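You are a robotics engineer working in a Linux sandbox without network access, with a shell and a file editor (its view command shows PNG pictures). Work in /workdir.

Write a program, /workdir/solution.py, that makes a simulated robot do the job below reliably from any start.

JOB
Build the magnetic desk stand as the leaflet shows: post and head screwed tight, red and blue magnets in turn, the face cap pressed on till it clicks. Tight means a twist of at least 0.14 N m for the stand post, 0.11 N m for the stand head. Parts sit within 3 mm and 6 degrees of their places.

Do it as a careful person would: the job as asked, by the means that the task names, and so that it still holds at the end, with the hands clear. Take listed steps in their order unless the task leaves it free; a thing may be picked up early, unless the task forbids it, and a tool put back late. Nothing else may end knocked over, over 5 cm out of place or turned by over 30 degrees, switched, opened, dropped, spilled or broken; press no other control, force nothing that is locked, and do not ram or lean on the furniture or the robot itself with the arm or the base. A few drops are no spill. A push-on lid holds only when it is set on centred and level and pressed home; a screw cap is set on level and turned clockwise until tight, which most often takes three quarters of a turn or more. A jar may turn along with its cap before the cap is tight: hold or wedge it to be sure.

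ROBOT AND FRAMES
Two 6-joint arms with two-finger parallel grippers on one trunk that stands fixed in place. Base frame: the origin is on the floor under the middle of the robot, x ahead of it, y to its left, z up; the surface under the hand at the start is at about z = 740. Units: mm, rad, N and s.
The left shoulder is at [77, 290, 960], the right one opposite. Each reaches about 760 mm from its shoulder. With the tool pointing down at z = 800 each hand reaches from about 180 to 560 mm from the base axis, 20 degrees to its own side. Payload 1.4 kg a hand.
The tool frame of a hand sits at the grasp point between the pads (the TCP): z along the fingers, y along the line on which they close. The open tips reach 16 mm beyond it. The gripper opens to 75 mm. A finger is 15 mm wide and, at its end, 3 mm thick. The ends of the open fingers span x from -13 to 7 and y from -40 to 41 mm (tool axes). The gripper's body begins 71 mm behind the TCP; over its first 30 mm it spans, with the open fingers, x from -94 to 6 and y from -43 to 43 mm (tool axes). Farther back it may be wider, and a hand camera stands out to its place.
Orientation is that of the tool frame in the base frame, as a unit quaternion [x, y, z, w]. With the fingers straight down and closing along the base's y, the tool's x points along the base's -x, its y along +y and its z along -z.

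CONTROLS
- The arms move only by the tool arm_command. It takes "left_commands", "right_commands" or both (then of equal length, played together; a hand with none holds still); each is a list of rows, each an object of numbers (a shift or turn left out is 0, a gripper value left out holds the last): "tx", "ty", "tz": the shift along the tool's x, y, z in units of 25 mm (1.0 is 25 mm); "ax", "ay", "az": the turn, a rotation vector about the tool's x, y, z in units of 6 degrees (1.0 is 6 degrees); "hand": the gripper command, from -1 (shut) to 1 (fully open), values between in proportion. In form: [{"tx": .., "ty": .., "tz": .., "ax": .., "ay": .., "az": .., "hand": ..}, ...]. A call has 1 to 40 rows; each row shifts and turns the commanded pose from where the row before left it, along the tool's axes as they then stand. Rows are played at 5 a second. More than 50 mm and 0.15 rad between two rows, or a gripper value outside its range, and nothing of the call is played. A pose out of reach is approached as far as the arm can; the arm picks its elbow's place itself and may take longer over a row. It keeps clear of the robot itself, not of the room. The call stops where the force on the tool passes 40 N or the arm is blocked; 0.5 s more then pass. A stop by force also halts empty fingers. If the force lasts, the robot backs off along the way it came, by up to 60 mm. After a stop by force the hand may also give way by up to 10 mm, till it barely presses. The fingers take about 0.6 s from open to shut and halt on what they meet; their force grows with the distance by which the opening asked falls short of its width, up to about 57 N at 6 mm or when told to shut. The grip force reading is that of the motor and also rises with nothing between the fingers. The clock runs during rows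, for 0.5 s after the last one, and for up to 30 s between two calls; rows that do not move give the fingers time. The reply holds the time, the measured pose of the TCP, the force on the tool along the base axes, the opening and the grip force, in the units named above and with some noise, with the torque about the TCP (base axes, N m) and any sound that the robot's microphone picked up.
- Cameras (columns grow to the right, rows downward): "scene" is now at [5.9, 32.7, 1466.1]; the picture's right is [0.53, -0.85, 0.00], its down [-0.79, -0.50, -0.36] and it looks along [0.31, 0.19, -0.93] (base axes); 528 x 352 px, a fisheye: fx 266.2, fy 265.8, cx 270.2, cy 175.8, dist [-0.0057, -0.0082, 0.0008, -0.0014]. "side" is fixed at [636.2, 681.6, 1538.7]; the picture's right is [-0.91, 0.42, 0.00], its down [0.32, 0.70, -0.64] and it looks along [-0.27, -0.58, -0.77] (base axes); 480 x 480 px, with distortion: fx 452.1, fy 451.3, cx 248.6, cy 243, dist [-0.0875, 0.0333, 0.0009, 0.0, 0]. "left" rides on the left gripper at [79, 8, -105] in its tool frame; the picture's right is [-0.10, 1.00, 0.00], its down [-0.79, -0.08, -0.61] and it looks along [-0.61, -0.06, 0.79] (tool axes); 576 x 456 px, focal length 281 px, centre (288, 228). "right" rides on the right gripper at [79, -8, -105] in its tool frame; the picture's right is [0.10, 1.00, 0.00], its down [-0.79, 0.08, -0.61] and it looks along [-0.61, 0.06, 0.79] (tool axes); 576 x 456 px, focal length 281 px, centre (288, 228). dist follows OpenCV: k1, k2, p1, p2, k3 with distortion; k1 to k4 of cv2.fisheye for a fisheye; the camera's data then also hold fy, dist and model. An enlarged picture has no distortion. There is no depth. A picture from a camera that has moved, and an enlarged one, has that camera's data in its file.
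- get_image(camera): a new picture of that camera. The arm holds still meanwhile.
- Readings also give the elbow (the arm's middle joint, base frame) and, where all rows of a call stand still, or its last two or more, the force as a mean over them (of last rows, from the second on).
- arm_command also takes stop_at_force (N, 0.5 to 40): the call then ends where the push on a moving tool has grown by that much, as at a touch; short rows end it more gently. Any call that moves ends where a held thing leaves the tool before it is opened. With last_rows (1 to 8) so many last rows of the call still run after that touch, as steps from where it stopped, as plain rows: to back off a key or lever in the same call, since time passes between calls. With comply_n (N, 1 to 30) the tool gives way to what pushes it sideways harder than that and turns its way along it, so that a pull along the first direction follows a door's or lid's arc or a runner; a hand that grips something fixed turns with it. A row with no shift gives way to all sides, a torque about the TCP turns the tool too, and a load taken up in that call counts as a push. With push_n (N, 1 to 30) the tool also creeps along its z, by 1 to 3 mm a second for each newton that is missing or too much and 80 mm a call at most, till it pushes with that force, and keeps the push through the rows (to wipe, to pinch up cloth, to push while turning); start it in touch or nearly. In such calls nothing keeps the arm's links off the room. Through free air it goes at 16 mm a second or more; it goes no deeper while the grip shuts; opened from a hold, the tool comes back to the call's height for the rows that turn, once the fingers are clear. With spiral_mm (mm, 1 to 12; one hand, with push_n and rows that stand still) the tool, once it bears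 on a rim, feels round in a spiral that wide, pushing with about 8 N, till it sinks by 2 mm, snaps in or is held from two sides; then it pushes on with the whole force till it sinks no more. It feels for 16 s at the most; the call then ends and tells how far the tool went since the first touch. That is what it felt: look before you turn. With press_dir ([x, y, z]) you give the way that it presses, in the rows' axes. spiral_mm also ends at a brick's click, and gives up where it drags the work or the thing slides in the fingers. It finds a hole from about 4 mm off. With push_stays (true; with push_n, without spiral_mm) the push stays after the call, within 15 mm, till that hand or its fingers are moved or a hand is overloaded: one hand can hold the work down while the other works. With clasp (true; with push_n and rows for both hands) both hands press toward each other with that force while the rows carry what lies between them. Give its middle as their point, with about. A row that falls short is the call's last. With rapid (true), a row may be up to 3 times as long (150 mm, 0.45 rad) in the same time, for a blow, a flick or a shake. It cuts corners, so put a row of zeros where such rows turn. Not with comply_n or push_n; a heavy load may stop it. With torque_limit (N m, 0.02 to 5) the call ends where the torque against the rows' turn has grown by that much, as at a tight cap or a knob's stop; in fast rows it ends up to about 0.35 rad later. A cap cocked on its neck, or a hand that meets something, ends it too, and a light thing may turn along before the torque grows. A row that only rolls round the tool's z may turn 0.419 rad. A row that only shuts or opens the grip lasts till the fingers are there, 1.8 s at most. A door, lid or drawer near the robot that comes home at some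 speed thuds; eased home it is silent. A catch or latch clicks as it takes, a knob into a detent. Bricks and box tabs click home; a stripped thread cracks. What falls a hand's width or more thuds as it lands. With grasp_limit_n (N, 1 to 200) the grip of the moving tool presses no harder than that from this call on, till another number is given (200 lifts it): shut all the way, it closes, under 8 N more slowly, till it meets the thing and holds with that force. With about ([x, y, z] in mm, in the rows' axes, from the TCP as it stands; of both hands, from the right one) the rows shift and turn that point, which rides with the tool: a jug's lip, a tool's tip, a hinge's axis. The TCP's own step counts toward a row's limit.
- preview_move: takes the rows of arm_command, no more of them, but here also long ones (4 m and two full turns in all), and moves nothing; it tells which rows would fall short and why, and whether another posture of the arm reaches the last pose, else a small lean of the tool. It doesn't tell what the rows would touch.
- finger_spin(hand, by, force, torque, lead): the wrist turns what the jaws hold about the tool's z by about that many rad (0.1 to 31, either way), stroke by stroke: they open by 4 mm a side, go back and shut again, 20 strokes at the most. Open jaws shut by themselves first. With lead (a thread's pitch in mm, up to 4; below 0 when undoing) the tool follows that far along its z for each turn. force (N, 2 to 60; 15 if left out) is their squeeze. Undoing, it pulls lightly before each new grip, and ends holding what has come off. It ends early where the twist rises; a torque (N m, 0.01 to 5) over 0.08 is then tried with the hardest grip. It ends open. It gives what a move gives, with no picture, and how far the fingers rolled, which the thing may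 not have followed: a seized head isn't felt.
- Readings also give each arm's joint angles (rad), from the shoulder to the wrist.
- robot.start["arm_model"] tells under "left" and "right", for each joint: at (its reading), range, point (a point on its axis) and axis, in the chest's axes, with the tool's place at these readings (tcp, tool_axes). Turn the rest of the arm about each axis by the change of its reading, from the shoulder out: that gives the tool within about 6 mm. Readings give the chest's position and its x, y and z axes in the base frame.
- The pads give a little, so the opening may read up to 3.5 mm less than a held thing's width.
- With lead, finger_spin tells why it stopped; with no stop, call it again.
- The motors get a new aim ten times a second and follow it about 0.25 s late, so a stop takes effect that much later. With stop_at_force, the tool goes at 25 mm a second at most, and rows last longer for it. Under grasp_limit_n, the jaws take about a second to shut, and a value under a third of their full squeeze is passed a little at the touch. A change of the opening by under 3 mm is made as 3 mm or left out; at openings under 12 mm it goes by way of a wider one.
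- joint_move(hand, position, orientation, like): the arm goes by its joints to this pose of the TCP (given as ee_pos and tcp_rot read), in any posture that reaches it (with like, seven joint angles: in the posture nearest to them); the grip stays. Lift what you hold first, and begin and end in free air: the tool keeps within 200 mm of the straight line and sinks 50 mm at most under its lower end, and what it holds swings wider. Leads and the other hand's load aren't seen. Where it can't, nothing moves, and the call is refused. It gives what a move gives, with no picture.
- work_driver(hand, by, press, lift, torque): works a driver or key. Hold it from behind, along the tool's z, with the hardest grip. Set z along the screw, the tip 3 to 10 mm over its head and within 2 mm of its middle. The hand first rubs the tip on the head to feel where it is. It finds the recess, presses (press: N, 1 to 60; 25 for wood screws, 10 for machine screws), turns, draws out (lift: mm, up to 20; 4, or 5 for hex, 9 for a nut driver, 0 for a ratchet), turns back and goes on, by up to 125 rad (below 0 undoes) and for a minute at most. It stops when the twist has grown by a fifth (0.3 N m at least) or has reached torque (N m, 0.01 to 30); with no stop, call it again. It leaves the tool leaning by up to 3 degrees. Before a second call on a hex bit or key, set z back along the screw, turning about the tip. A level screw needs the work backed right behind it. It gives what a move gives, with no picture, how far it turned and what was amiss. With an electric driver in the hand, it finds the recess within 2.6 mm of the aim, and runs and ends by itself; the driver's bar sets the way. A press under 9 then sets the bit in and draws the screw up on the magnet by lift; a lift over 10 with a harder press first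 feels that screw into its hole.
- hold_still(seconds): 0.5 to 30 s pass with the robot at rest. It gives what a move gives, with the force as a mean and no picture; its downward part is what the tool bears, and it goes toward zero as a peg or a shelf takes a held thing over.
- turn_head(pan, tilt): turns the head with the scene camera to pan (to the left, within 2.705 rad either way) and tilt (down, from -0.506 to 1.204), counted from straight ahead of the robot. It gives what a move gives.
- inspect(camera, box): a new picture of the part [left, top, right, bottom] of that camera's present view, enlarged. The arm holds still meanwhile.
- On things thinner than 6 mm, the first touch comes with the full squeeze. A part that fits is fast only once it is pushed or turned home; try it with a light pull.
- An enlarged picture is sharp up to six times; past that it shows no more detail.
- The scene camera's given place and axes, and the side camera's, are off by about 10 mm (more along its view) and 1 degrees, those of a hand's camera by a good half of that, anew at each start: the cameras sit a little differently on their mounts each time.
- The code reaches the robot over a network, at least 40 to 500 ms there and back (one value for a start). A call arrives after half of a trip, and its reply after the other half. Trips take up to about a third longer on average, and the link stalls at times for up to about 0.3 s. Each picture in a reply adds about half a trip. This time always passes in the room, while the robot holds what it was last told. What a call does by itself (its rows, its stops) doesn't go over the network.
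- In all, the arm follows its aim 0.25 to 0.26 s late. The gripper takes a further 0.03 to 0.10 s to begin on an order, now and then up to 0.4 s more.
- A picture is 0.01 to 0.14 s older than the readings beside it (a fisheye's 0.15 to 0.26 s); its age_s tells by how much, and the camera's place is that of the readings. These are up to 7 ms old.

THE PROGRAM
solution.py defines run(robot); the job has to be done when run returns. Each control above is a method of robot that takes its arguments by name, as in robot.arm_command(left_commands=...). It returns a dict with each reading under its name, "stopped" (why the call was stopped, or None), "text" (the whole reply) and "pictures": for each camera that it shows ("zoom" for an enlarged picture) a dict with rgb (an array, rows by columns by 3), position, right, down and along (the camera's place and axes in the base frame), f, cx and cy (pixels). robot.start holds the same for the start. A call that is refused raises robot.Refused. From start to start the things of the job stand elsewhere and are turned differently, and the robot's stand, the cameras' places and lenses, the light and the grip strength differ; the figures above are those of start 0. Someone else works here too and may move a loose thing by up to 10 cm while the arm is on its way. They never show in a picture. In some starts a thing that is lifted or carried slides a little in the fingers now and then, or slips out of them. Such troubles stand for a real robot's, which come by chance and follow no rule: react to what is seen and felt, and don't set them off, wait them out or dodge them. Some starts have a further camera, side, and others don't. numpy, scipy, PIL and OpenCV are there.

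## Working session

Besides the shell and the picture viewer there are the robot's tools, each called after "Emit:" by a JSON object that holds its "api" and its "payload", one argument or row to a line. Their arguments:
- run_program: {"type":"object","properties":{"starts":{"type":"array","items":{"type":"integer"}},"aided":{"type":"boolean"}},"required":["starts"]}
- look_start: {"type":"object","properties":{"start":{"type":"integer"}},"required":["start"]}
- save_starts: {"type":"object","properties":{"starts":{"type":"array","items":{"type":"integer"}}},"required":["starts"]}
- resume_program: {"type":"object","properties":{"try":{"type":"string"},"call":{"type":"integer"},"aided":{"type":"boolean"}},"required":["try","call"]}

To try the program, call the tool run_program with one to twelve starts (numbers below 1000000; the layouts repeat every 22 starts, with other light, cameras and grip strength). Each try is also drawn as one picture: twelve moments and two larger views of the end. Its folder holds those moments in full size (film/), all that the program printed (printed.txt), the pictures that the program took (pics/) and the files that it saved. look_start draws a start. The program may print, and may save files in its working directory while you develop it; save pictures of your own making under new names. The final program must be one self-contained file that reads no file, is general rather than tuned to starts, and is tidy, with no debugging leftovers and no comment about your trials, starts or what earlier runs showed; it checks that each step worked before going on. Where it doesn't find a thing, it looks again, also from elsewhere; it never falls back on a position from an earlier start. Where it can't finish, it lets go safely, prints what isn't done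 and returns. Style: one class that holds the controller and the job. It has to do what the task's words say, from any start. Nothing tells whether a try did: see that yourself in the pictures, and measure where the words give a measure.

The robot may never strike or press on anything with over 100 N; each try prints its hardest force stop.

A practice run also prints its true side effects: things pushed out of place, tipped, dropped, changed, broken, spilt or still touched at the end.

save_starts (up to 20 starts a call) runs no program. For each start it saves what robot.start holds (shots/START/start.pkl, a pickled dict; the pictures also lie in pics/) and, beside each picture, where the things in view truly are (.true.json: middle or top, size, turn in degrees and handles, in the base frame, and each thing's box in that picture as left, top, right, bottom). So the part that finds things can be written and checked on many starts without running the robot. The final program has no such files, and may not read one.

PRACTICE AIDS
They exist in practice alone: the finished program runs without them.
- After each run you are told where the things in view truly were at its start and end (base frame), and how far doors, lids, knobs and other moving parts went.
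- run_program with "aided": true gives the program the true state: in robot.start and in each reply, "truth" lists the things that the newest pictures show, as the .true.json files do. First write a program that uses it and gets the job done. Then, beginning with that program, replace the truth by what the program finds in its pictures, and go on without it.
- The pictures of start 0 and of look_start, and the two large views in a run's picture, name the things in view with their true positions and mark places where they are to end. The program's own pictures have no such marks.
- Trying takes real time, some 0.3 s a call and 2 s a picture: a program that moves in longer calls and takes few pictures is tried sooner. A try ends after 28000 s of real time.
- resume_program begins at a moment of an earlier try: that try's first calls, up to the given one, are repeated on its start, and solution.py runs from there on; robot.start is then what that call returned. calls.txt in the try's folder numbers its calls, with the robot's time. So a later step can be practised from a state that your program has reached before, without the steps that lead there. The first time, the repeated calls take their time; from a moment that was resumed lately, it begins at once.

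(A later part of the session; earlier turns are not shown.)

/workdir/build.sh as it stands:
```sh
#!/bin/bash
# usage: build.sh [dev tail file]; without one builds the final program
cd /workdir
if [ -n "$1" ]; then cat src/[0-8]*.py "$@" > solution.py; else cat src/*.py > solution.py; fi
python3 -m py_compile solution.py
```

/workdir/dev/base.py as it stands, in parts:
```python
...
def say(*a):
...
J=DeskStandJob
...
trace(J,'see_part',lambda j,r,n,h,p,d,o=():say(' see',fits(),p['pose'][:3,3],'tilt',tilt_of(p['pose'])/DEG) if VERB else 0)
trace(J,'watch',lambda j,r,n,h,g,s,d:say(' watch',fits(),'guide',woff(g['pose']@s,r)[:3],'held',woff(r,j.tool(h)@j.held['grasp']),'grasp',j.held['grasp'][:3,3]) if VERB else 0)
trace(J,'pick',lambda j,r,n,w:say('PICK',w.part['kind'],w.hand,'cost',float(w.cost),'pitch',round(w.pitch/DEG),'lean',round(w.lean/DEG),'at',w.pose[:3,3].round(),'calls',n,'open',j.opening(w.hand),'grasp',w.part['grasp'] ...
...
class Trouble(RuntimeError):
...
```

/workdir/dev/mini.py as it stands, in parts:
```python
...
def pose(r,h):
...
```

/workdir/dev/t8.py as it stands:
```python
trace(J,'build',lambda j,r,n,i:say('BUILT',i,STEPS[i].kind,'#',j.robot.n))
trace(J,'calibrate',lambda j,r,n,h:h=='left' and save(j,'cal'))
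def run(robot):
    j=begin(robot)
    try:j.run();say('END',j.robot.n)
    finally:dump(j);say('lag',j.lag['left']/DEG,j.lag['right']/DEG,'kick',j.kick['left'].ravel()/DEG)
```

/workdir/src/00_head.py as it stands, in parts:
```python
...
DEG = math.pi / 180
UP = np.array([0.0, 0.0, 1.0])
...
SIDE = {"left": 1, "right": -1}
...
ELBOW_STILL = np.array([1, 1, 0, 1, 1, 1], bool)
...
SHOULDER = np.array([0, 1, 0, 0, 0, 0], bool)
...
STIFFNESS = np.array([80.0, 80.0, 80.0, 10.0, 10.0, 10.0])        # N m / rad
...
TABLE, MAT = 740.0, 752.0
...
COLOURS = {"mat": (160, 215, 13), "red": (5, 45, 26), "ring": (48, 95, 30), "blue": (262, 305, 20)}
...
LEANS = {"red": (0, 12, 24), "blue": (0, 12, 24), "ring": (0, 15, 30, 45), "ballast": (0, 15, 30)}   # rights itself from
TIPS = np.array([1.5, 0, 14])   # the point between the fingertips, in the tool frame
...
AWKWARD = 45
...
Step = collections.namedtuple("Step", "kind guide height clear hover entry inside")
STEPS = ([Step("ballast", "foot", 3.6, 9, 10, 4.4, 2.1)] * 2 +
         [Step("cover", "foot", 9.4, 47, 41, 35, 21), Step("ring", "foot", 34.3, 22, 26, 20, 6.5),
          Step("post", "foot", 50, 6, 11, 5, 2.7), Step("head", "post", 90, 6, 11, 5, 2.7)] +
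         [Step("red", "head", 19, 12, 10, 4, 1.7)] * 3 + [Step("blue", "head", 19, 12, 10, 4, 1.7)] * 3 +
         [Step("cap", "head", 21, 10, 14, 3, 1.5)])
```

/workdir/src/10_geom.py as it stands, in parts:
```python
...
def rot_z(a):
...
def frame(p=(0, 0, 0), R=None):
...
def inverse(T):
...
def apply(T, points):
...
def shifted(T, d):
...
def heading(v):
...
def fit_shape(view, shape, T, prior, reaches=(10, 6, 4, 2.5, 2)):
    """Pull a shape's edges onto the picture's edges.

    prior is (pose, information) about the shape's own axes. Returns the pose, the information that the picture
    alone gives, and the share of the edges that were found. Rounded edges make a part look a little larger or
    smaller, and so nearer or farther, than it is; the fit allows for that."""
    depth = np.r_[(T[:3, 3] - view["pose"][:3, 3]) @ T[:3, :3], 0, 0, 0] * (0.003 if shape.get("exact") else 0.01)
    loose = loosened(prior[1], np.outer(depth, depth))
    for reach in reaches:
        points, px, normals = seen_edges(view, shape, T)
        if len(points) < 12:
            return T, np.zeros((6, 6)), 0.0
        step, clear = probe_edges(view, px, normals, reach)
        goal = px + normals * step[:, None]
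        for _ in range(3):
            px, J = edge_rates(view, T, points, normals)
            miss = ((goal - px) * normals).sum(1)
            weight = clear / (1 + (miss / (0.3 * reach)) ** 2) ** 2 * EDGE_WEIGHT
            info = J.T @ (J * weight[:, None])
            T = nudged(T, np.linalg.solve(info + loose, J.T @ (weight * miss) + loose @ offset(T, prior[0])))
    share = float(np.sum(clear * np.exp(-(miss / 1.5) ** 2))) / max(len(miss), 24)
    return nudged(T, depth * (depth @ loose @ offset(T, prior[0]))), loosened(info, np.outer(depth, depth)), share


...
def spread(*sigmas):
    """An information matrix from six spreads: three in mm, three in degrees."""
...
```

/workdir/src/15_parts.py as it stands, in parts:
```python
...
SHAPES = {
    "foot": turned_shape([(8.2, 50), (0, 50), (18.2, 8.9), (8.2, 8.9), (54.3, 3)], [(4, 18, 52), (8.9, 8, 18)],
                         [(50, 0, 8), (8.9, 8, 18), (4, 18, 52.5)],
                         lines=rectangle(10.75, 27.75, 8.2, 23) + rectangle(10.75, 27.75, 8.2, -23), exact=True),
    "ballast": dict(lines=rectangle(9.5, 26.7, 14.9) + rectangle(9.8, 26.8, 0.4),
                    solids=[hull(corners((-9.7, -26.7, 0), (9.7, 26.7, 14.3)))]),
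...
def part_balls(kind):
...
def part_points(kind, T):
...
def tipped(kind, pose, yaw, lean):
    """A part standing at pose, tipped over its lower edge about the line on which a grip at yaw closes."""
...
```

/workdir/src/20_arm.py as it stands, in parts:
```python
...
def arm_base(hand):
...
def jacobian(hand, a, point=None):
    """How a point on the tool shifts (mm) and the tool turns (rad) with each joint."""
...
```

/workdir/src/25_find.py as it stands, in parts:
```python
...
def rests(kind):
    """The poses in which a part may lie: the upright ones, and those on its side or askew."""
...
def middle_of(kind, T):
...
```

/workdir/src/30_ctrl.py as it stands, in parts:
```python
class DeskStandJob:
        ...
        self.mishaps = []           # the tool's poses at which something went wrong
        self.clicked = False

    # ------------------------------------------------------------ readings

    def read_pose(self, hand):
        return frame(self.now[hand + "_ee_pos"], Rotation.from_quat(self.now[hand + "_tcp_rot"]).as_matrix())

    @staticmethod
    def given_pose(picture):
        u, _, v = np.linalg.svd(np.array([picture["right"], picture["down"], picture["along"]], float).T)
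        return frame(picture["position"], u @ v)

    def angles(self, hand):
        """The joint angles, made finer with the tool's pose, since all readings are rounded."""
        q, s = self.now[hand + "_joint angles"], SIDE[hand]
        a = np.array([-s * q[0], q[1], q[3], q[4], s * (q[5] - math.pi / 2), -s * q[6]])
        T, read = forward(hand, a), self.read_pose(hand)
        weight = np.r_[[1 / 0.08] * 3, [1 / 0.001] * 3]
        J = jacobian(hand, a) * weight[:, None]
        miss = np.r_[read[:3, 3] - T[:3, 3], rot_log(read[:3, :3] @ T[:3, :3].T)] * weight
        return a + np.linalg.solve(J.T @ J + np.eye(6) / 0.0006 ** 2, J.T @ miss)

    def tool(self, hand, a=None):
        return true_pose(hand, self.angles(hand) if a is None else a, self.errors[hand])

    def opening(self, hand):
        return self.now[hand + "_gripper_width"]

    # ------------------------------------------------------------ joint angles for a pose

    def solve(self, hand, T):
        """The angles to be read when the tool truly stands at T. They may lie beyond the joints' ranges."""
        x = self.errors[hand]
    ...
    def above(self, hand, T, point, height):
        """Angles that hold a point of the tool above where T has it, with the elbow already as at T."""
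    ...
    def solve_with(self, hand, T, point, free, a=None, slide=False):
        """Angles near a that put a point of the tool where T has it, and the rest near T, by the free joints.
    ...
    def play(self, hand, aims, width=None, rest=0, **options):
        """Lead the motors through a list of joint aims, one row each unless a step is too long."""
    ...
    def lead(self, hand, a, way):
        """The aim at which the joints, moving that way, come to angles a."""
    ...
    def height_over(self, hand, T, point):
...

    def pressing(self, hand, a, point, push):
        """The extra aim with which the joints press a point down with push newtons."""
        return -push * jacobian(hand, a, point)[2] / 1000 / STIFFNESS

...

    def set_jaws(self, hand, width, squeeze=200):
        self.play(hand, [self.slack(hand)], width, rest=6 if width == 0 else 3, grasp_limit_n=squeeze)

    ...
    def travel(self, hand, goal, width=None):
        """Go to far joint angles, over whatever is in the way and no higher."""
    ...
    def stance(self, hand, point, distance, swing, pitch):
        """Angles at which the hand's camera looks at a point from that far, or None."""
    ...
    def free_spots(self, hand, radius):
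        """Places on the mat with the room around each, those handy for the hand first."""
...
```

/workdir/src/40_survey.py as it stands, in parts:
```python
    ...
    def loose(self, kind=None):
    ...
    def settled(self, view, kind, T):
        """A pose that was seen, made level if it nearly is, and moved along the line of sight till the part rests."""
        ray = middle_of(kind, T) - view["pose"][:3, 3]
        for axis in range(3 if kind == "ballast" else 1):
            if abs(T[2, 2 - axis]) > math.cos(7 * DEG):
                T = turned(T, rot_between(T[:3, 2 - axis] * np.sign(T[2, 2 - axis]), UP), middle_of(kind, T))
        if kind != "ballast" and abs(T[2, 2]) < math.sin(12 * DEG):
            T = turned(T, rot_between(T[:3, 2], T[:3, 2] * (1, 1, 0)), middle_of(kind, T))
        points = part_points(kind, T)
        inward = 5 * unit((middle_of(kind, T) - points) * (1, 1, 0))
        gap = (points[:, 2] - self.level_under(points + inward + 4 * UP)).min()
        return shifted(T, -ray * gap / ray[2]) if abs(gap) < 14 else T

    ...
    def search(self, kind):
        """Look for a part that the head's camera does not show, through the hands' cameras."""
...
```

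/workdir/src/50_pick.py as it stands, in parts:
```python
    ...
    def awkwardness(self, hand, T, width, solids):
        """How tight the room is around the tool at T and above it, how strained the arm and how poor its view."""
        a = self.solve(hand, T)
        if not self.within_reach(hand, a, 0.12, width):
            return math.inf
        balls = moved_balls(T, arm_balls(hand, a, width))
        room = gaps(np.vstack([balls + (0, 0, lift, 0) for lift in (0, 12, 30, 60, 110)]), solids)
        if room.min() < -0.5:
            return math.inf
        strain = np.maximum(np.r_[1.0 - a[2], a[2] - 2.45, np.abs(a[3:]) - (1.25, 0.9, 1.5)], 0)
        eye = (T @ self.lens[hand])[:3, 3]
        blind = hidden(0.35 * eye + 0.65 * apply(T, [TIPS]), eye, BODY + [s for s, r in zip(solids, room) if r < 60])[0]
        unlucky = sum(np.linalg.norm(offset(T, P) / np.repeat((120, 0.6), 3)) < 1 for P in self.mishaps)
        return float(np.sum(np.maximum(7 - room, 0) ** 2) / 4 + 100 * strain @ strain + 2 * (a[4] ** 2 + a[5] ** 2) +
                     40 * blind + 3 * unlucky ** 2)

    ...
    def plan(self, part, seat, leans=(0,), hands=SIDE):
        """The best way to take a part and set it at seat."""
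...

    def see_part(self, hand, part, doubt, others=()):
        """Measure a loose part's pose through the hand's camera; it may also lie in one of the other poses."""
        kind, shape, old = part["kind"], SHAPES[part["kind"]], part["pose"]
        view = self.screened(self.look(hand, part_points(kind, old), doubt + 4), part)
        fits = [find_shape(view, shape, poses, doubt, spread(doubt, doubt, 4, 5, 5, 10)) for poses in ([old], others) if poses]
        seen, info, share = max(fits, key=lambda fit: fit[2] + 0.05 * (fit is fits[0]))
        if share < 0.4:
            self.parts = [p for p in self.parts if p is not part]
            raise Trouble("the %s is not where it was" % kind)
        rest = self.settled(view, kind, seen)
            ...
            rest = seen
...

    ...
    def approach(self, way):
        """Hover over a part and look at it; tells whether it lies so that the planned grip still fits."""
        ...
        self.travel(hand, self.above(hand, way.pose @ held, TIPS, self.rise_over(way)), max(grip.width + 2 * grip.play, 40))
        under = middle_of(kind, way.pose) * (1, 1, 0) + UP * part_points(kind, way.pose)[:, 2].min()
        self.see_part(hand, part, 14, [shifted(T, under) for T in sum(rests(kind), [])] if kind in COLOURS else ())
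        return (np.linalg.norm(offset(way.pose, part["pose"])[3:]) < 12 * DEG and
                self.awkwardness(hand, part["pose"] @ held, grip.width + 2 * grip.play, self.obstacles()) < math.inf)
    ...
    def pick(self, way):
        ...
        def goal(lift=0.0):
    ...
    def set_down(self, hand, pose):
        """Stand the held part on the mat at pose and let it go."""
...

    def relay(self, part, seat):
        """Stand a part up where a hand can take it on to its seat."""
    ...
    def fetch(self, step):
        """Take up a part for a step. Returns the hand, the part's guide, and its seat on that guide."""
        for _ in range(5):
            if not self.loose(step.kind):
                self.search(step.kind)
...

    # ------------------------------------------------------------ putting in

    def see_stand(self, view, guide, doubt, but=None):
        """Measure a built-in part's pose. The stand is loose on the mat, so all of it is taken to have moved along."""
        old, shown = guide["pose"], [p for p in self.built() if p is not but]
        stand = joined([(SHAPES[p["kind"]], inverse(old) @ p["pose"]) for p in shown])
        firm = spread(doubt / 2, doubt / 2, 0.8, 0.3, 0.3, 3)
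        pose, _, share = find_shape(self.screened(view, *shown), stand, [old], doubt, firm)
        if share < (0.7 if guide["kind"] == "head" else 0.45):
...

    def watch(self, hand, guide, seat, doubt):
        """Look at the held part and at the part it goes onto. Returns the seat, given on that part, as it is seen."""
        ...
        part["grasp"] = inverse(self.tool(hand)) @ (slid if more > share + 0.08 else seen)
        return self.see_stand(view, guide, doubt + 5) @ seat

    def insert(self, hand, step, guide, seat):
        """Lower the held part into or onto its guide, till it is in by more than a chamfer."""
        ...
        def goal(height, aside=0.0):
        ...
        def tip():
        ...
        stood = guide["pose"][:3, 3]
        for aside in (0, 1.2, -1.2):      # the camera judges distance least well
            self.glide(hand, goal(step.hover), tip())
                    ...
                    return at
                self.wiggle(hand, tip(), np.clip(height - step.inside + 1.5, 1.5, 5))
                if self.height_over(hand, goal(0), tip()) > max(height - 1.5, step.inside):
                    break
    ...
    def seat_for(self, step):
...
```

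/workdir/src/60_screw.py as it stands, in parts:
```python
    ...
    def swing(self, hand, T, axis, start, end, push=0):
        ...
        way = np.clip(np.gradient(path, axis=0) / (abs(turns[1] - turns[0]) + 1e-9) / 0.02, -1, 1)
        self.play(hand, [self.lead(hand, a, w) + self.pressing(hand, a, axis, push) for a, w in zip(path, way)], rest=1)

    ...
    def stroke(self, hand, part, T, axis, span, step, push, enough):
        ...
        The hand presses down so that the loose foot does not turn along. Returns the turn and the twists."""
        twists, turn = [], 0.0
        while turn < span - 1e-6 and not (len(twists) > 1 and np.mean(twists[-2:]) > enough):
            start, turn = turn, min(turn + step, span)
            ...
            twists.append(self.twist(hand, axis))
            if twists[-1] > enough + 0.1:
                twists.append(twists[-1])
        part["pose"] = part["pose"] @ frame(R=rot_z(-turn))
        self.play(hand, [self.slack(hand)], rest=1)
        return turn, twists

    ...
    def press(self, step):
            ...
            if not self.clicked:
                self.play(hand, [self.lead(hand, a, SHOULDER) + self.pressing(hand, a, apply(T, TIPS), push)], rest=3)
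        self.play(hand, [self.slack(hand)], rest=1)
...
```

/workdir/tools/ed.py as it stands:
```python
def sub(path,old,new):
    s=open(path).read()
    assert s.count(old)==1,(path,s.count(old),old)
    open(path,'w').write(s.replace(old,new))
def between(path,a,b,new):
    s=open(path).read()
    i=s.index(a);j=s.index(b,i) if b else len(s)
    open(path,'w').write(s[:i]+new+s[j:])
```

```bash
cd /workdir && cat > /tmp/e.py <<'EOF'
import sys; sys.path.insert(0,'tools')
from ed import *
s=open('src/30_ctrl.py').read()
a=s.index('    def pressing(');b=s.index('    def set_jaws(')
s=s[:a]+'''    @staticmethod
    def pressing(hand, a, point, force):
        """The extra aim with which the joints push a point with a force (N)."""
        return force @ jacobian(hand, a, point)[:3] / 1000 / STIFFNESS

    def wiggle(self, hand, T, point, depth):
        """Lean lightly on a held part and shove it to and fro over T, harder and harder, till it has sunk by depth."""
        start = self.tool(hand)
        here = apply(start, point)
        for force in np.arange(1.5, 4.4, 0.4):
            a = self.solve_with(hand, shifted(T, (self.height_over(hand, T, point) - 4) * UP), point, ELBOW_STILL)
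            shoves = [rot_z(heading(apply(T, point) - here) + turn * DEG) @ (force, 0, 0) for turn in (0, 180, 60, 240, 120, 300)]
            pushes = np.repeat([0 * UP, *shoves, 0 * UP], 2, 0) - 2.5 * UP
            self.play(hand, [self.lead(hand, a, SHOULDER) + self.pressing(hand, a, here, push) for push in pushes], rest=1)
            if self.height_over(hand, start, point) < -depth:
                return

'''+s[b:]
open('src/30_ctrl.py','w').write(s)
sub('src/60_screw.py','self.pressing(hand, a, axis, push)','self.pressing(hand, a, axis, -push * UP)')
sub('src/60_screw.py','apply(T, TIPS), push)]','apply(T, TIPS), -push * UP)]')
sub('src/50_pick.py','''    def see_stand(self, view, guide, doubt, but=None):
        """Measure a built-in part's pose. The stand is loose on the mat, so all of it is taken to have moved along."""
''','''    def see_stand(self, view, guide, doubt, but=None, leaning=False):
        """Measure a built-in part's pose. The stand is loose on the mat, so all of it is taken to have moved along.

        An arm that is leaning on the stand bends, so that the camera's height is less sure."""
''')
sub('src/50_pick.py','''        firm = spread(doubt / 2, doubt / 2, 0.8, 0.3, 0.3, 3)
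''','''        firm = spread(1, 1, 3, 0.5, 0.5, 3) if leaning else spread(doubt / 2, doubt / 2, 0.8, 0.3, 0.3, 3)
        poses = [shifted(old, -bend * UP) for bend in ((0, 1.5, 3) if leaning else (0,))]
''')
sub('src/50_pick.py','stand, [old], doubt, firm)','stand, poses, doubt, firm)')
sub('src/50_pick.py','def watch(self, hand, guide, seat, doubt):','def watch(self, hand, guide, seat, doubt, leaning=False):')
sub('src/50_pick.py','self.see_stand(view, guide, doubt + 5) @ seat','self.see_stand(view, guide, doubt + 5, leaning=leaning) @ seat')
sub('src/50_pick.py','(0, 1.2, -1.2):      #','(0, -0.8, 0.6):      #')
sub('src/50_pick.py','''            for _ in range(5):
                at = self.watch(hand, guide, seat, 2)''','''            for _ in range(3):
                at = self.watch(hand, guide, seat, 2, leaning=True)''')
sub('src/50_pick.py','''                self.wiggle(hand, tip(), np.clip(height - step.inside + 1.5, 1.5, 5))
''','''                self.wiggle(hand, goal(0), tip(), max(height - step.inside + 0.5, 1.6))
''')
sub('src/00_head.py','''[Step("red", "head", 19, 12, 10, 4, 1.7)] * 3 + [Step("blue", "head", 19, 12, 10, 4, 1.7)]''','''[Step("red", "head", 19, 12, 10, 4, 2.2)] * 3 + [Step("blue", "head", 19, 12, 10, 4, 2.2)]''')
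sub('src/00_head.py','10, 14, 3, 1.5)','10, 14, 2.5, 1.0)')
sub('src/00_head.py','41, 35, 21)','41, 35, 20)')
sub('src/40_survey.py','''        return shifted(T, -ray * gap / ray[2]) if abs(gap) < 14 else T''','''        ray[2] = min(ray[2], -0.6 * math.hypot(*ray[:2]))
        return shifted(T, -ray * gap / ray[2]) if abs(gap) < 14 else T''')
EOF
python3 /tmp/e.py; ./build.sh dev/base.py dev/t8.py; cat tools/plan.py; grep -E "PICK (red|blue)|SETDOWN" runs/034_start6/log.txt runs/030_start6/log.txt runs/034_start12/log.txt | cut -c6-130
```

```text
import sys,time;sys.path.insert(0,'/workdir/tools')
from vis import *
exec(compile(''.join(open(f).read() for f in sorted(glob.glob('/workdir/src/[3-8]*.py'))),'ctrl','exec'))
KIND={'stand foot':'foot','ballast weight':'ballast','foot cover':'cover','trim ring':'ring','stand post':'post','stand head':'head','red magnet':'red','blue magnet':'blue','face cap':'cap'}
class R:pass
def job(n):
    r=R();r.start=pickle.load(open('shots/%d/start.pkl'%n,'rb'));j=DeskStandJob(r);j.out={'left'}
    for t in truth(n):
        c=np.array(t['centre'])
        if 'pallet' in t['name']:j.pallet=frame((c[0],c[1],MAT))
        if t['name'] in KIND:
            k=KIND[t['name']];yaw=t['yaw']*DEG+(math.pi/2 if k in('ballast','foot') else 0)
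            T=frame((c[0],c[1],t['foot_top_z'][0]),rot_z(yaw))
            if 5<t['tilt']<175:T=shifted(resting(k,rot_z(yaw)@rot_y(90*DEG if t['tilt']>80 else 0)),(c[0],c[1],TABLE if k in COLOURS or k=='head' else MAT))
            j.parts.append(dict(kind=k,pose=T,built=k=='foot'))
    j.foot=next(p for p in j.parts if p['kind']=='foot')
    boxes=(((-210,-900,-300),(700,900,-12)),((-150,-350,-12),(150,350,0)))
    j.bench=[hull(apply(j.pallet,corners(*b))) for b in boxes]+[prism(4,MAT,MAT+11,*apply(j.pallet,p)[:2]) for p in PEGS]
    j.leaflet=apply(j.pallet@frame((215,30,-12)),LEAFLET_BULK);j.bench.append(hull(j.leaflet))
    return j
if __name__=='__main__':
  for n in map(int,sys.argv[1:]):
    j=job(n);out=[];t0=time.time()
    for step in STEPS:
        g,seat=j.seat_for(step)
        ws=[j.plan(p,g['pose']@seat) for p in j.loose(step.kind)]
        if not ws:out.append(step.kind+' MISSING');continue
        w=min(ws,key=lambda w:w.cost);p=w.part
        out.append('%s %s'%(step.kind[:3],'%s%d c%.0f'%(w.hand[0],round(w.pitch/DEG),w.cost) if w.hand else 'INF')+(str((p['pose'][:2,3]-j.foot['pose'][:2,3]).astype(int)) if w.cost>30 else ''))
        if w.hand:j.out={w.hand}
        p['built']=True;p['pose']=g['pose']@seat
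        if step.kind in SCREWS:
            p['pose']=shifted(p['pose'],-5.7*UP)
            if step.kind=='head':p['pose']=p['pose']@frame(R=rot_z(n*17*DEG))
            out.append('/'.join('%d:%d'%(round(x[0]/DEG),round((x[1]-x[2])/DEG)) for x in [j.plan_strokes(h,p,SCREWS[step.kind].height)[-3:] for h in SIDE]))
    print(n,j.foot['pose'][:2,3].astype(int),'%.0fs'%(time.time()-t0),' | '.join(out),flush=True)
034_start6/log.txt:PICK red left cost 18.16 pitch 30 lean 0 at [453. -50. 752.] calls 10 open 10.70 grasp [ 7.36  0.   21.88]
034_start6/log.txt:PICK red left cost 23.97 pitch 40 lean 0 at [ 496. -179.  752.] calls 9 open 10.70 grasp [ 8.85 -0.   22.2
034_start6/log.txt:PICK red left cost 57.18 pitch -45 lean 0 at [381. 143. 746.] calls 20 open 10.70 grasp [-2.48 -0.   21.71
034_start6/log.txt:SETDOWN left [455.24 366.79 752.  ] # 756
034_start6/log.txt:PICK red left cost 16.14 pitch 30 lean 0 at [458. 364. 752.] calls 13 open 10.70 grasp [ 7.17  0.   21.74]
034_start6/log.txt:PICK blue left cost 46.56 pitch 35 lean 0 at [ 436. -179.  752.] calls 10 open 10.70 grasp [ 7.9  -0.   21
034_start6/log.txt:PICK blue right cost 23.85 pitch 50 lean 0 at [ 672. -105.  752.] calls 13 open 10.70 grasp [ 9.61  0.   2
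034_start6/log.txt:SETDOWN right [415.74 146.7  752.  ] # 863
034_start6/log.txt:PICK blue left cost 35.95 pitch 30 lean 0 at [415. 148. 752.] calls 10 open 10.70 grasp [ 7.16 -0.   22.07
030_start6/log.txt:PICK red left cost 16.13 pitch 30 lean 0 at [454. -50. 752.] calls 11 open 10.70 grasp [ 6.88 -0.   22.57]
030_start6/log.txt:PICK red left cost 24.36 pitch 40 lean 0 at [ 497. -179.  752.] calls 7 open 10.70 grasp [10.09 -0.   22.1
030_start6/log.txt:PICK red left cost 57.23 pitch -45 lean 0 at [382. 143. 746.] calls 18 open 10.70 grasp [-2.89 -0.   21.75
030_start6/log.txt:SETDOWN left [455.85 246.85 752.  ] # 714
030_start6/log.txt:PICK red left cost 16.64 pitch 30 lean 0 at [456. 245. 752.] calls 14 open 10.70 grasp [ 6.75  0.   22.17]
030_start6/log.txt:PICK blue left cost 34.90 pitch 35 lean 0 at [ 437. -179.  752.] calls 12 open 10.70 grasp [ 7.89 -0.   22
030_start6/log.txt:PICK blue left cost 64.81 pitch -50 lean -12 at [385.  33. 746.] calls 18 open 10.70 grasp [-5.03 -0.   21
030_start6/log.txt:SETDOWN left [455.81 246.73 753.22] # 831
030_start6/log.txt:PICK blue left cost 41.89 pitch 35 lean 0 at [457. 248. 752.] calls 15 open 10.70 grasp [ 7.06 -0.   21.5 
030_start6/log.txt:PICK blue right cost 40.23 pitch 50 lean 0 at [ 672. -105.  752.] calls 11 open 10.70 grasp [ 9.41 -0.   2
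030_start6/log.txt:SETDOWN right [455.85 246.85 752.  ] # 897
030_start6/log.txt:PICK blue left cost 40.99 pitch 30 lean 0 at [457. 248. 752.] calls 12 open 10.70 grasp [ 6.74  0.   21.4 
034_start12/log.txt:PICK red left cost 17.99 pitch 30 lean 0 at [ 367. -211.  752.] calls 11 open 10.60 grasp [ 6.25  0.   21
034_start12/log.txt:PICK red right cost 18.85 pitch 30 lean 0 at [ 460. -298.  752.] calls 11 open 10.80 grasp [ 7.3  -0.   2
034_start12/log.txt:PICK red right cost 22.33 pitch 40 lean 0 at [ 446. -266.  752.] calls 14 open 10.60 grasp [ 8.15 -0.   2
034_start12/log.txt:PICK blue left cost 40.55 pitch 40 lean 0 at [ 397. -261.  752.] calls 13 open 10.80 grasp [ 8.26 -0.   2
034_start12/log.txt:PICK blue right cost 43.52 pitch 35 lean 0 at [ 401. -298.  752.] calls 7 open 10.80 grasp [ 7.4   0.   2
034_start12/log.txt:PICK blue left cost 51.83 pitch -40 lean 0 at [349. -17. 746.] calls 19 open 10.70 grasp [-2.54 -0.   29.
034_start12/log.txt:SETDOWN left [443.22 187.53 752.  ] # 884
034_start12/log.txt:PICK blue left cost 35.01 pitch 35 lean 0 at [445. 188. 752.] calls 12 open 10.60 grasp [ 8.04 -0.   22.1
034_start12/log.txt:SETDOWN right [421.56 -92.34 752.  ] # 979
```

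```bash
cd /workdir && cat > /tmp/e.py <<'EOF'
import sys; sys.path.insert(0,'tools')
from ed import *
s=open('src/50_pick.py').read()
a=s.index('    def relay(');b=s.index('    # ------------------------------------------------------------ putting in')
s=s[:a]+'''    def relay(self, direct, seat):
        """Stand a part up where a hand can take it on to its seat much better than by the direct way, if one can."""
        part, kind, options = direct.part, direct.part["kind"], []
        radius = part_balls(kind)[:, :2].max() + 8
        hands = sorted(SIDE, key=lambda h: np.linalg.norm(seat[:3, 3] - arm_base(h)))
        for spot in (spot for hand in hands for spot in self.free_spots(hand, radius)[::9][:8]):
            way = self.plan(part, frame(spot), LEANS.get(kind, (0,)))
            onward = self.plan({**part, "pose": frame(spot)}, seat).cost if way.cost < math.inf else math.inf
            if onward < direct.cost - 15:
                options.append((onward, way, spot))
            if onward < AWKWARD:
                break
        if options:
            _, way, spot = min(options, key=lambda option: option[0])
            if self.approach(way):
                self.pick(way)
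                self.set_down(way.hand, tipped(kind, frame(spot), way.final, way.lean) @ frame(R=rot_z(way.final - way.yaw)))
        return bool(options)

    def examine(self, part, swing):
        """Have a closer look at a part from above."""
        place = middle_of(part["kind"], part["pose"])
        for hand in sorted(SIDE, key=lambda h: np.linalg.norm(place - arm_base(h))):
            a = self.stance(hand, place, 170, swing, 0)
            if a is not None:
                self.travel(hand, a, 75)
                return self.see_part(hand, part, 14)

    def fetch(self, step):
        """Take up a part for a step. Returns the hand, the part's guide, and its seat on that guide."""
        for swing in np.radians((0, 40, -40, 0, 0)):
            if not self.loose(step.kind):
                self.search(step.kind)
            (guide, seat), ways = self.seat_for(step), []
            for part in sorted(self.loose(step.kind), key=lambda p: np.linalg.norm(p["pose"][:3, 3] - guide["pose"][:3, 3])):
                if all(way.cost > 6 for way in ways):
                    ways.append(self.plan(part, guide["pose"] @ seat))
            way = min(ways, key=lambda w: w.cost)
            if way.cost > AWKWARD and any(self.relay(w, guide["pose"] @ seat) for w in ways if w.cost == way.cost):
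                continue
            if way.cost == math.inf:
                self.examine(way.part, swing)
            elif self.approach(way):
                self.pick(way)
                return way.hand, guide, seat @ frame(R=rot_z(way.final - way.yaw))
        raise Trouble("the %s cannot be taken" % step.kind)

'''+s[b:]
open('src/50_pick.py','w').write(s)
sub('src/50_pick.py','''    def see_part(self, hand, part, doubt, others=()):
        """Measure a loose part's pose through the hand's camera; it may also lie in one of the other poses."""
        kind, shape, old = part["kind"], SHAPES[part["kind"]], part["pose"]
''','''    def see_part(self, hand, part, doubt):
        """Measure a loose part's pose through the hand's camera. From afar it was hard to tell how a small one lies."""
        kind, shape, old = part["kind"], SHAPES[part["kind"]], part["pose"]
        under = middle_of(kind, old) * (1, 1, 0) + UP * part_points(kind, old)[:, 2].min()
        others = [shifted(T, under) for T in sum(rests(kind), []) if kind in COLOURS and doubt > 10]
''')
sub('src/50_pick.py','''        under = middle_of(kind, way.pose) * (1, 1, 0) + UP * part_points(kind, way.pose)[:, 2].min()
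        self.see_part(hand, part, 14, [shifted(T, under) for T in sum(rests(kind), [])] if kind in COLOURS else ())
''','''        self.see_part(hand, part, 14)
''')
sub('src/50_pick.py','''        strain = np.maximum(np.r_[1.0 - a[2], a[2] - 2.45, np.abs(a[3:]) - (1.25, 0.9, 1.5)], 0)
''','''        strain = np.maximum(np.r_[1.0 - a[2], a[2] - 2.45, np.abs(a[3:]) - (1.25, 0.9, 1.5), 3 * (T[2, 2] + 0.72)], 0)
''')
# strokes: stop when the stand rolls away
sub('src/60_screw.py','''            if twists[-1] > enough + 0.1:
                twists.append(twists[-1])
''','''            if twists[-1] > enough + 0.1:
                twists.append(twists[-1])
            if np.linalg.norm((apply(self.tool(hand), inside) - axis)[:2]) > 5 + 0.3 * push:
                break       # the stand has begun to roll away on its rim
''')
sub('src/60_screw.py','''        twists, turn = [], 0.0
''','''        axis = np.r_[axis[:2], T[2, 3] - 10]
        twists, turn, inside = [], 0.0, apply(inverse(T), axis)
''')
EOF
python3 /tmp/e.py; cat > dev/t11.py <<'EOF'
_stroke=J.stroke;_swing=J.swing;CNT=[0];TIP=[]
def stroke(j,h,p,T,ax,span,step,push,enough):
    TIP.clear()
    if push==11 and p['kind']=='head':
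        CNT[0]+=1;push=(11,16,21)[CNT[0]%3];step=min(step,span/5+1e-4)
    r=_stroke(j,h,p,T,ax,span,step,push,enough)
    if p['kind']=='head':say('   tip',' '.join('%d,%d'%tuple(t) for t in TIP))
    return r
def swing(j,h,T,ax,s,e,push=0):
    _swing(j,h,T,ax,s,e,push)
    if push:
        r=(j.tool(h)[:3,3]-(*ax[:2],MAT))/1000;M=j.now[h+'_moment']+np.cross(r,j.now[h+'_wrist_force'])
        TIP.append((100*rot_z(-heading(ax-arm_base(h)))@np.cross(UP,M))[:2])
J.stroke=stroke;J.swing=swing
EOF
sed -i 's/lambda j,r,n,h,g,s,d:say/lambda j,r,n,h,g,s,d,**k:say/; s/lambda j,r,n,h,p,d:say(.  wiggle/lambda j,r,n,h,T,p,d:say('"'"'  wiggle/' dev/base.py; ./build.sh dev/base.py dev/t11.py dev/t8.py; python3 tools/plan.py 6 5; rm -rf runs/034_*/pics runs/034_start2/v
```

```text
6 [580 100] 20s bal l30 c13 | bal l20 c9 | cov l25 c7 | rin l25 c11 | pos l25 c5 | 35:100/55:60 | hea l40 c11 | 35:80/55:40 | red l30 c16 | red l40 c25 | red INF[-200   50] | blu l35 c41[-140 -266] | blu r50 c68[  95 -192] | blu INF[-196  -61] | cap r50 c34[ 131 -291]
5 [430  50] 19s bal l10 c8 | bal l10 c9 | cov l10 c5 | rin l10 c9 | pos l10 c0 | 10:100/20:100 | hea l20 c2 | 10:100/25:100 | red l10 c11 | red r20 c13 | red INF[-203   80] | blu r20 c30[ 102 -175] | blu l15 c30 | blu l25 c31[-140 -266] | cap r20 c7
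```

Emit:
{"api": "run_program", "payload": {
  "starts": [2,5,10,14,20],
  "aided": true
}}

```text
start 2: the program ran to its end; ended at 1337 s after 508 calls; force stops 0; side effects: none; picture: runs/035_start2/film.png
truly, at the start (base frame, mm): ballast weight middle [295.0, 235.0, 759.0], turned -87.0 degrees; ballast weight middle [360.0, 235.0, 759.0], turned -94.0 degrees; foot cover middle [409.0, 428.0, 764.0], turned -118.0 degrees; trim ring middle [315.0, 365.0, 757.0], turned -90.0 degrees; red magnet middle [442.0, 176.0, 758.0], turned 128.0 degrees; blue magnet middle [247.0, 145.0, 758.0], turned -106.0 degrees; red magnet middle [299.0, -120.0, 758.0], turned -17.0 degrees; blue magnet middle [261.0, 15.0, 758.0], turned -84.0 degrees; red magnet middle [350.0, -166.0, 758.0], turned -90.0 degrees; blue magnet middle [290.0, -166.0, 758.0], turned -90.0 degrees; stand post middle [465.0, 235.0, 800.0], turned -90.0 degrees; stand head middle [221.0, 80.0, 755.0], turned 62.0 degrees; face cap middle [465.0, -165.0, 760.0], turned -90.0 degrees; stand foot middle [430.0, 100.0, 780.0], turned -90.0 degrees; desk stand pallet middle [390.0, 100.0, 751.0], turned -90.0 degrees; desk stand leaflet middle [708.0, 95.0, 873.0], turned -84.0 degrees
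truly, at the end (base frame, mm): ballast weight middle [397.0, 116.0, 763.0], turned -104.0 degrees; ballast weight middle [441.0, 103.0, 763.0], turned -104.0 degrees; foot cover middle [419.0, 109.0, 774.0], turned 169.0 degrees; trim ring middle [420.0, 110.0, 792.0], turned -155.0 degrees; red magnet middle [442.0, 176.0, 758.0], turned 128.0 degrees; red magnet middle [299.0, -120.0, 758.0], turned -17.0 degrees; blue magnet middle [261.0, 15.0, 758.0], turned -84.0 degrees; blue magnet middle [290.0, -166.0, 758.0], turned -90.0 degrees; stand post middle [419.0, 109.0, 845.0], turned -138.0 degrees; stand head middle [221.0, 80.0, 755.0], turned 62.0 degrees; face cap middle [465.0, -165.0, 760.0], turned -90.0 degrees
Stopped because the head cannot be taken. Not done: head, red, red, red, blue, blue, blue, cap.

start 5: the program ran to its end; ended at 1887 s after 865 calls; force stops 0; side effects: none; picture: runs/035_start5/film.png
truly, at the start (base frame, mm): ballast weight middle [295.0, 185.0, 759.0], turned -87.0 degrees; ballast weight middle [360.0, 185.0, 759.0], turned -94.0 degrees; foot cover middle [457.0, 408.0, 763.0], turned -142.0 degrees; trim ring middle [315.0, 315.0, 757.0], turned -90.0 degrees; red magnet middle [241.0, -132.0, 758.0], turned 79.0 degrees; blue magnet middle [532.0, -125.0, 758.0], turned -122.0 degrees; red magnet middle [226.0, 136.0, 746.0], turned 94.0 degrees; blue magnet middle [265.0, 57.0, 758.0], turned -18.0 degrees; red magnet middle [350.0, -216.0, 758.0], turned -90.0 degrees; blue magnet middle [290.0, -216.0, 758.0], turned -90.0 degrees; stand post middle [465.0, 185.0, 800.0], turned -90.0 degrees; stand head middle [429.0, -102.0, 763.0], turned -43.0 degrees; face cap middle [465.0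, -215.0, 760.0], turned -90.0 degrees; desk stand pallet middle [390.0, 50.0, 751.0], turned -90.0 degrees; stand foot middle [430.0, 50.0, 780.0], turned -90.0 degrees; desk stand leaflet middle [683.0, 129.0, 873.0], turned -82.0 degrees
truly, at the end (base frame, mm): ballast weight middle [442.0, 68.0, 763.0], turned -105.0 degrees; ballast weight middle [398.0, 80.0, 763.0], turned -105.0 degrees; foot cover middle [420.0, 72.0, 774.0], turned 137.0 degrees; trim ring middle [421.0, 73.0, 792.0], turned -143.0 degrees; red magnet middle [437.0, 78.0, 907.0], turned 119.0 degrees; blue magnet middle [532.0, -124.0, 758.0], turned -122.0 degrees; red magnet middle [226.0, 136.0, 746.0], turned 94.0 degrees; blue magnet middle [265.0, 58.0, 758.0], turned -18.0 degrees; red magnet middle [407.0, 85.0, 907.0], turned -52.0 degrees; blue magnet middle [290.0, -215.0, 758.0], turned -90.0 degrees; stand post middle [420.0, 73.0, 845.0], turned -141.0 degrees; stand head middle [420.0, 73.0, 894.0], turned -72.0 degrees; face cap middle [465.0, -214.0, 760.0], turned -90.0 degrees; blue t-shirt middle [557.0, 653.0, 784.0], its own corners (two of the hem, then the upper outer ends) [[463.0, 645.0, 743.0], [567.0, 671.0, 742.0], [476.0, 528.0, 752.0], [489.0, 712.0, 741.0]], the middle of its top edge [666.0, 621.0, 744.0], 12% lying open
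Stopped because the red is not where it was. Not done: red, blue, blue, blue, cap.

start 10: the program ran to its end; ended at 2328 s after 1069 calls; force stops 0; side effects: none; picture: runs/035_start10/film.png
truly, at the start (base frame, mm): ballast weight middle [245.0, 185.0, 759.0], turned -87.0 degrees; ballast weight middle [310.0, 185.0, 759.0], turned -94.0 degrees; foot cover middle [423.0, 368.0, 764.0], turned -14.0 degrees; trim ring middle [265.0, 315.0, 757.0], turned -90.0 degrees; red magnet middle [472.0, 30.0, 758.0], turned 131.0 degrees; blue magnet middle [489.0, -204.0, 758.0], turned 163.0 degrees; red magnet middle [226.0, -29.0, 758.0], turned -85.0 degrees; blue magnet middle [205.0, 17.0, 758.0], turned -81.0 degrees; red magnet middle [300.0, -216.0, 758.0], turned -90.0 degrees; blue magnet middle [240.0, -216.0, 758.0], turned -90.0 degrees; stand post middle [415.0, 185.0, 800.0], turned -90.0 degrees; stand head middle [430.0, -98.0, 763.0], turned -95.0 degrees; face cap middle [415.0, -215.0, 760.0], turned -90.0 degrees; stand foot middle [380.0, 50.0, 780.0], turned -90.0 degrees; desk stand pallet middle [340.0, 50.0, 751.0], turned -90.0 degrees; desk stand leaflet middle [644.0, 102.0, 873.0], turned -94.0 degrees
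truly, at the end (base frame, mm): ballast weight middle [270.0, 160.0, 763.0], turned 82.0 degrees; ballast weight middle [316.0, 154.0, 763.0], turned 83.0 degrees; foot cover middle [292.0, 158.0, 774.0], turned 108.0 degrees; trim ring middle [292.0, 157.0, 792.0], turned -9.0 degrees; red magnet middle [274.0, 155.0, 907.0], turned 138.0 degrees; blue magnet middle [282.0, 172.0, 907.0], turned -160.0 degrees; red magnet middle [304.0, 144.0, 907.0], turned -62.0 degrees; blue magnet middle [310.0, 160.0, 907.0], turned -127.0 degrees; red magnet middle [299.0, 174.0, 907.0], turned -55.0 degrees; blue magnet middle [285.0, 141.0, 907.0], turned -11.0 degrees; stand post middle [292.0, 158.0, 845.0], turned 35.0 degrees; stand head middle [292.0, 158.0, 894.0], turned 98.0 degrees; face cap middle [292.0, 158.0, 909.0], turned -36.0 degrees; stand foot middle [292.0, 158.0, 780.0], turned 82.0 degrees; blue t-shirt middle [506.0, 653.0, 784.0], its own corners (two of the hem, then the upper outer ends) [[413.0, 645.0, 743.0], [517.0, 671.0, 742.0], [426.0, 528.0, 752.0], [438.0, 712.0, 741.0]], the middle of its top edge [616.0, 622.0, 744.0], 12% lying open
The desk stand is built.

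start 14: the program ran to its end; ended at 2173 s after 980 calls; force stops 0; side effects: none; picture: runs/035_start14/film.png
truly, at the start (base frame, mm): ballast weight middle [295.0, 135.0, 759.0], turned -87.0 degrees; ballast weight middle [360.0, 135.0, 759.0], turned -94.0 degrees; foot cover middle [444.0, 309.0, 764.0], turned 135.0 degrees; trim ring middle [315.0, 265.0, 757.0], turned -90.0 degrees; red magnet middle [539.0, -224.0, 758.0], turned 158.0 degrees; blue magnet middle [570.0, -237.0, 746.0], turned -83.0 degrees; red magnet middle [318.0, -147.0, 758.0], turned 61.0 degrees; blue magnet middle [226.0, -58.0, 746.0], turned 89.0 degrees; red magnet middle [350.0, -266.0, 758.0], turned -90.0 degrees; blue magnet middle [290.0, -266.0, 758.0], turned -90.0 degrees; stand post middle [465.0, 135.0, 800.0], turned -90.0 degrees; stand head middle [422.0, -144.0, 763.0], turned -18.0 degrees; face cap middle [513.0, -315.0, 760.0], turned 124.0 degrees; desk stand pallet middle [390.0, 0.0, 751.0], turned -90.0 degrees; stand foot middle [430.0, 0.0, 780.0], turned -90.0 degrees; desk stand leaflet middle [693.0, 26.0, 873.0], turned -99.0 degrees
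truly, at the end (base frame, mm): ballast weight middle [405.0, 9.0, 763.0], turned -97.0 degrees; ballast weight middle [451.0, 3.0, 763.0], turned -97.0 degrees; foot cover middle [428.0, 5.0, 774.0], turned 88.0 degrees; trim ring middle [428.0, 5.0, 792.0], turned -129.0 degrees; red magnet middle [430.0, 22.0, 907.0], turned -156.0 degrees; blue magnet middle [427.0, -13.0, 907.0], turned -80.0 degrees; red magnet middle [412.0, -3.0, 907.0], turned 74.0 degrees; blue magnet middle [226.0, -58.0, 746.0], turned 89.0 degrees; red magnet middle [444.0, -6.0, 907.0], turned -55.0 degrees; blue magnet middle [445.0, 12.0, 907.0], turned -85.0 degrees; stand post middle [429.0, 5.0, 845.0], turned -126.0 degrees; stand head middle [429.0, 5.0, 894.0], turned -6.0 degrees; face cap middle [513.0, -315.0, 760.0], turned 124.0 degrees; blue t-shirt middle [557.0, 603.0, 784.0], its own corners (two of the hem, then the upper outer ends) [[463.0, 595.0, 743.0], [567.0, 621.0, 742.0], [476.0, 478.0, 752.0], [489.0, 662.0, 741.0]], the middle of its top edge [666.0, 571.0, 744.0], 12% lying open
Stopped because the blue cannot be taken. Not done: blue, cap.

start 20: the program ran to its end; ended at 2247 s after 1047 calls; force stops 0; side effects: none; picture: runs/035_start20/film.png
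truly, at the start (base frame, mm): ballast weight middle [395.0, 135.0, 759.0], turned -87.0 degrees; ballast weight middle [460.0, 135.0, 759.0], turned -94.0 degrees; foot cover middle [520.0, 355.0, 764.0], turned -154.0 degrees; trim ring middle [415.0, 265.0, 757.0], turned -90.0 degrees; red magnet middle [393.0, -25.0, 758.0], turned 156.0 degrees; blue magnet middle [627.0, -116.0, 758.0], turned -15.0 degrees; red magnet middle [614.0, -4.0, 758.0], turned -123.0 degrees; blue magnet middle [359.0, -30.0, 758.0], turned -148.0 degrees; red magnet middle [450.0, -266.0, 758.0], turned -90.0 degrees; blue magnet middle [390.0, -266.0, 758.0], turned -90.0 degrees; stand post middle [565.0, 135.0, 800.0], turned -90.0 degrees; stand head middle [476.0, -133.0, 763.0], turned 68.0 degrees; face cap middle [600.0, -313.0, 760.0], turned -65.0 degrees; desk stand pallet middle [490.0, 0.0, 751.0], turned -90.0 degrees; stand foot middle [530.0, 0.0, 780.0], turned -90.0 degrees
truly, at the end (base frame, mm): ballast weight middle [504.0, -3.0, 763.0], turned -96.0 degrees; ballast weight middle [550.0, -7.0, 763.0], turned -96.0 degrees; foot cover middle [527.0, -6.0, 774.0], turned 166.0 degrees; trim ring middle [527.0, -6.0, 792.0], turned -127.0 degrees; red magnet middle [527.0, 13.0, 907.0], turned 171.0 degrees; blue magnet middle [543.0, 4.0, 907.0], turned -12.0 degrees; red magnet middle [544.0, -13.0, 907.0], turned -79.0 degrees; blue magnet middle [529.0, -23.0, 907.0], turned -178.0 degrees; red magnet middle [512.0, -15.0, 907.0], turned -49.0 degrees; blue magnet middle [512.0, 3.0, 907.0], turned -27.0 degrees; stand post middle [528.0, -5.0, 845.0], turned -122.0 degrees; stand head middle [528.0, -5.0, 894.0], turned 62.0 degrees; face cap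 middle [528.0, -5.0, 909.0], turned -29.0 degrees
The desk stand is built.
```

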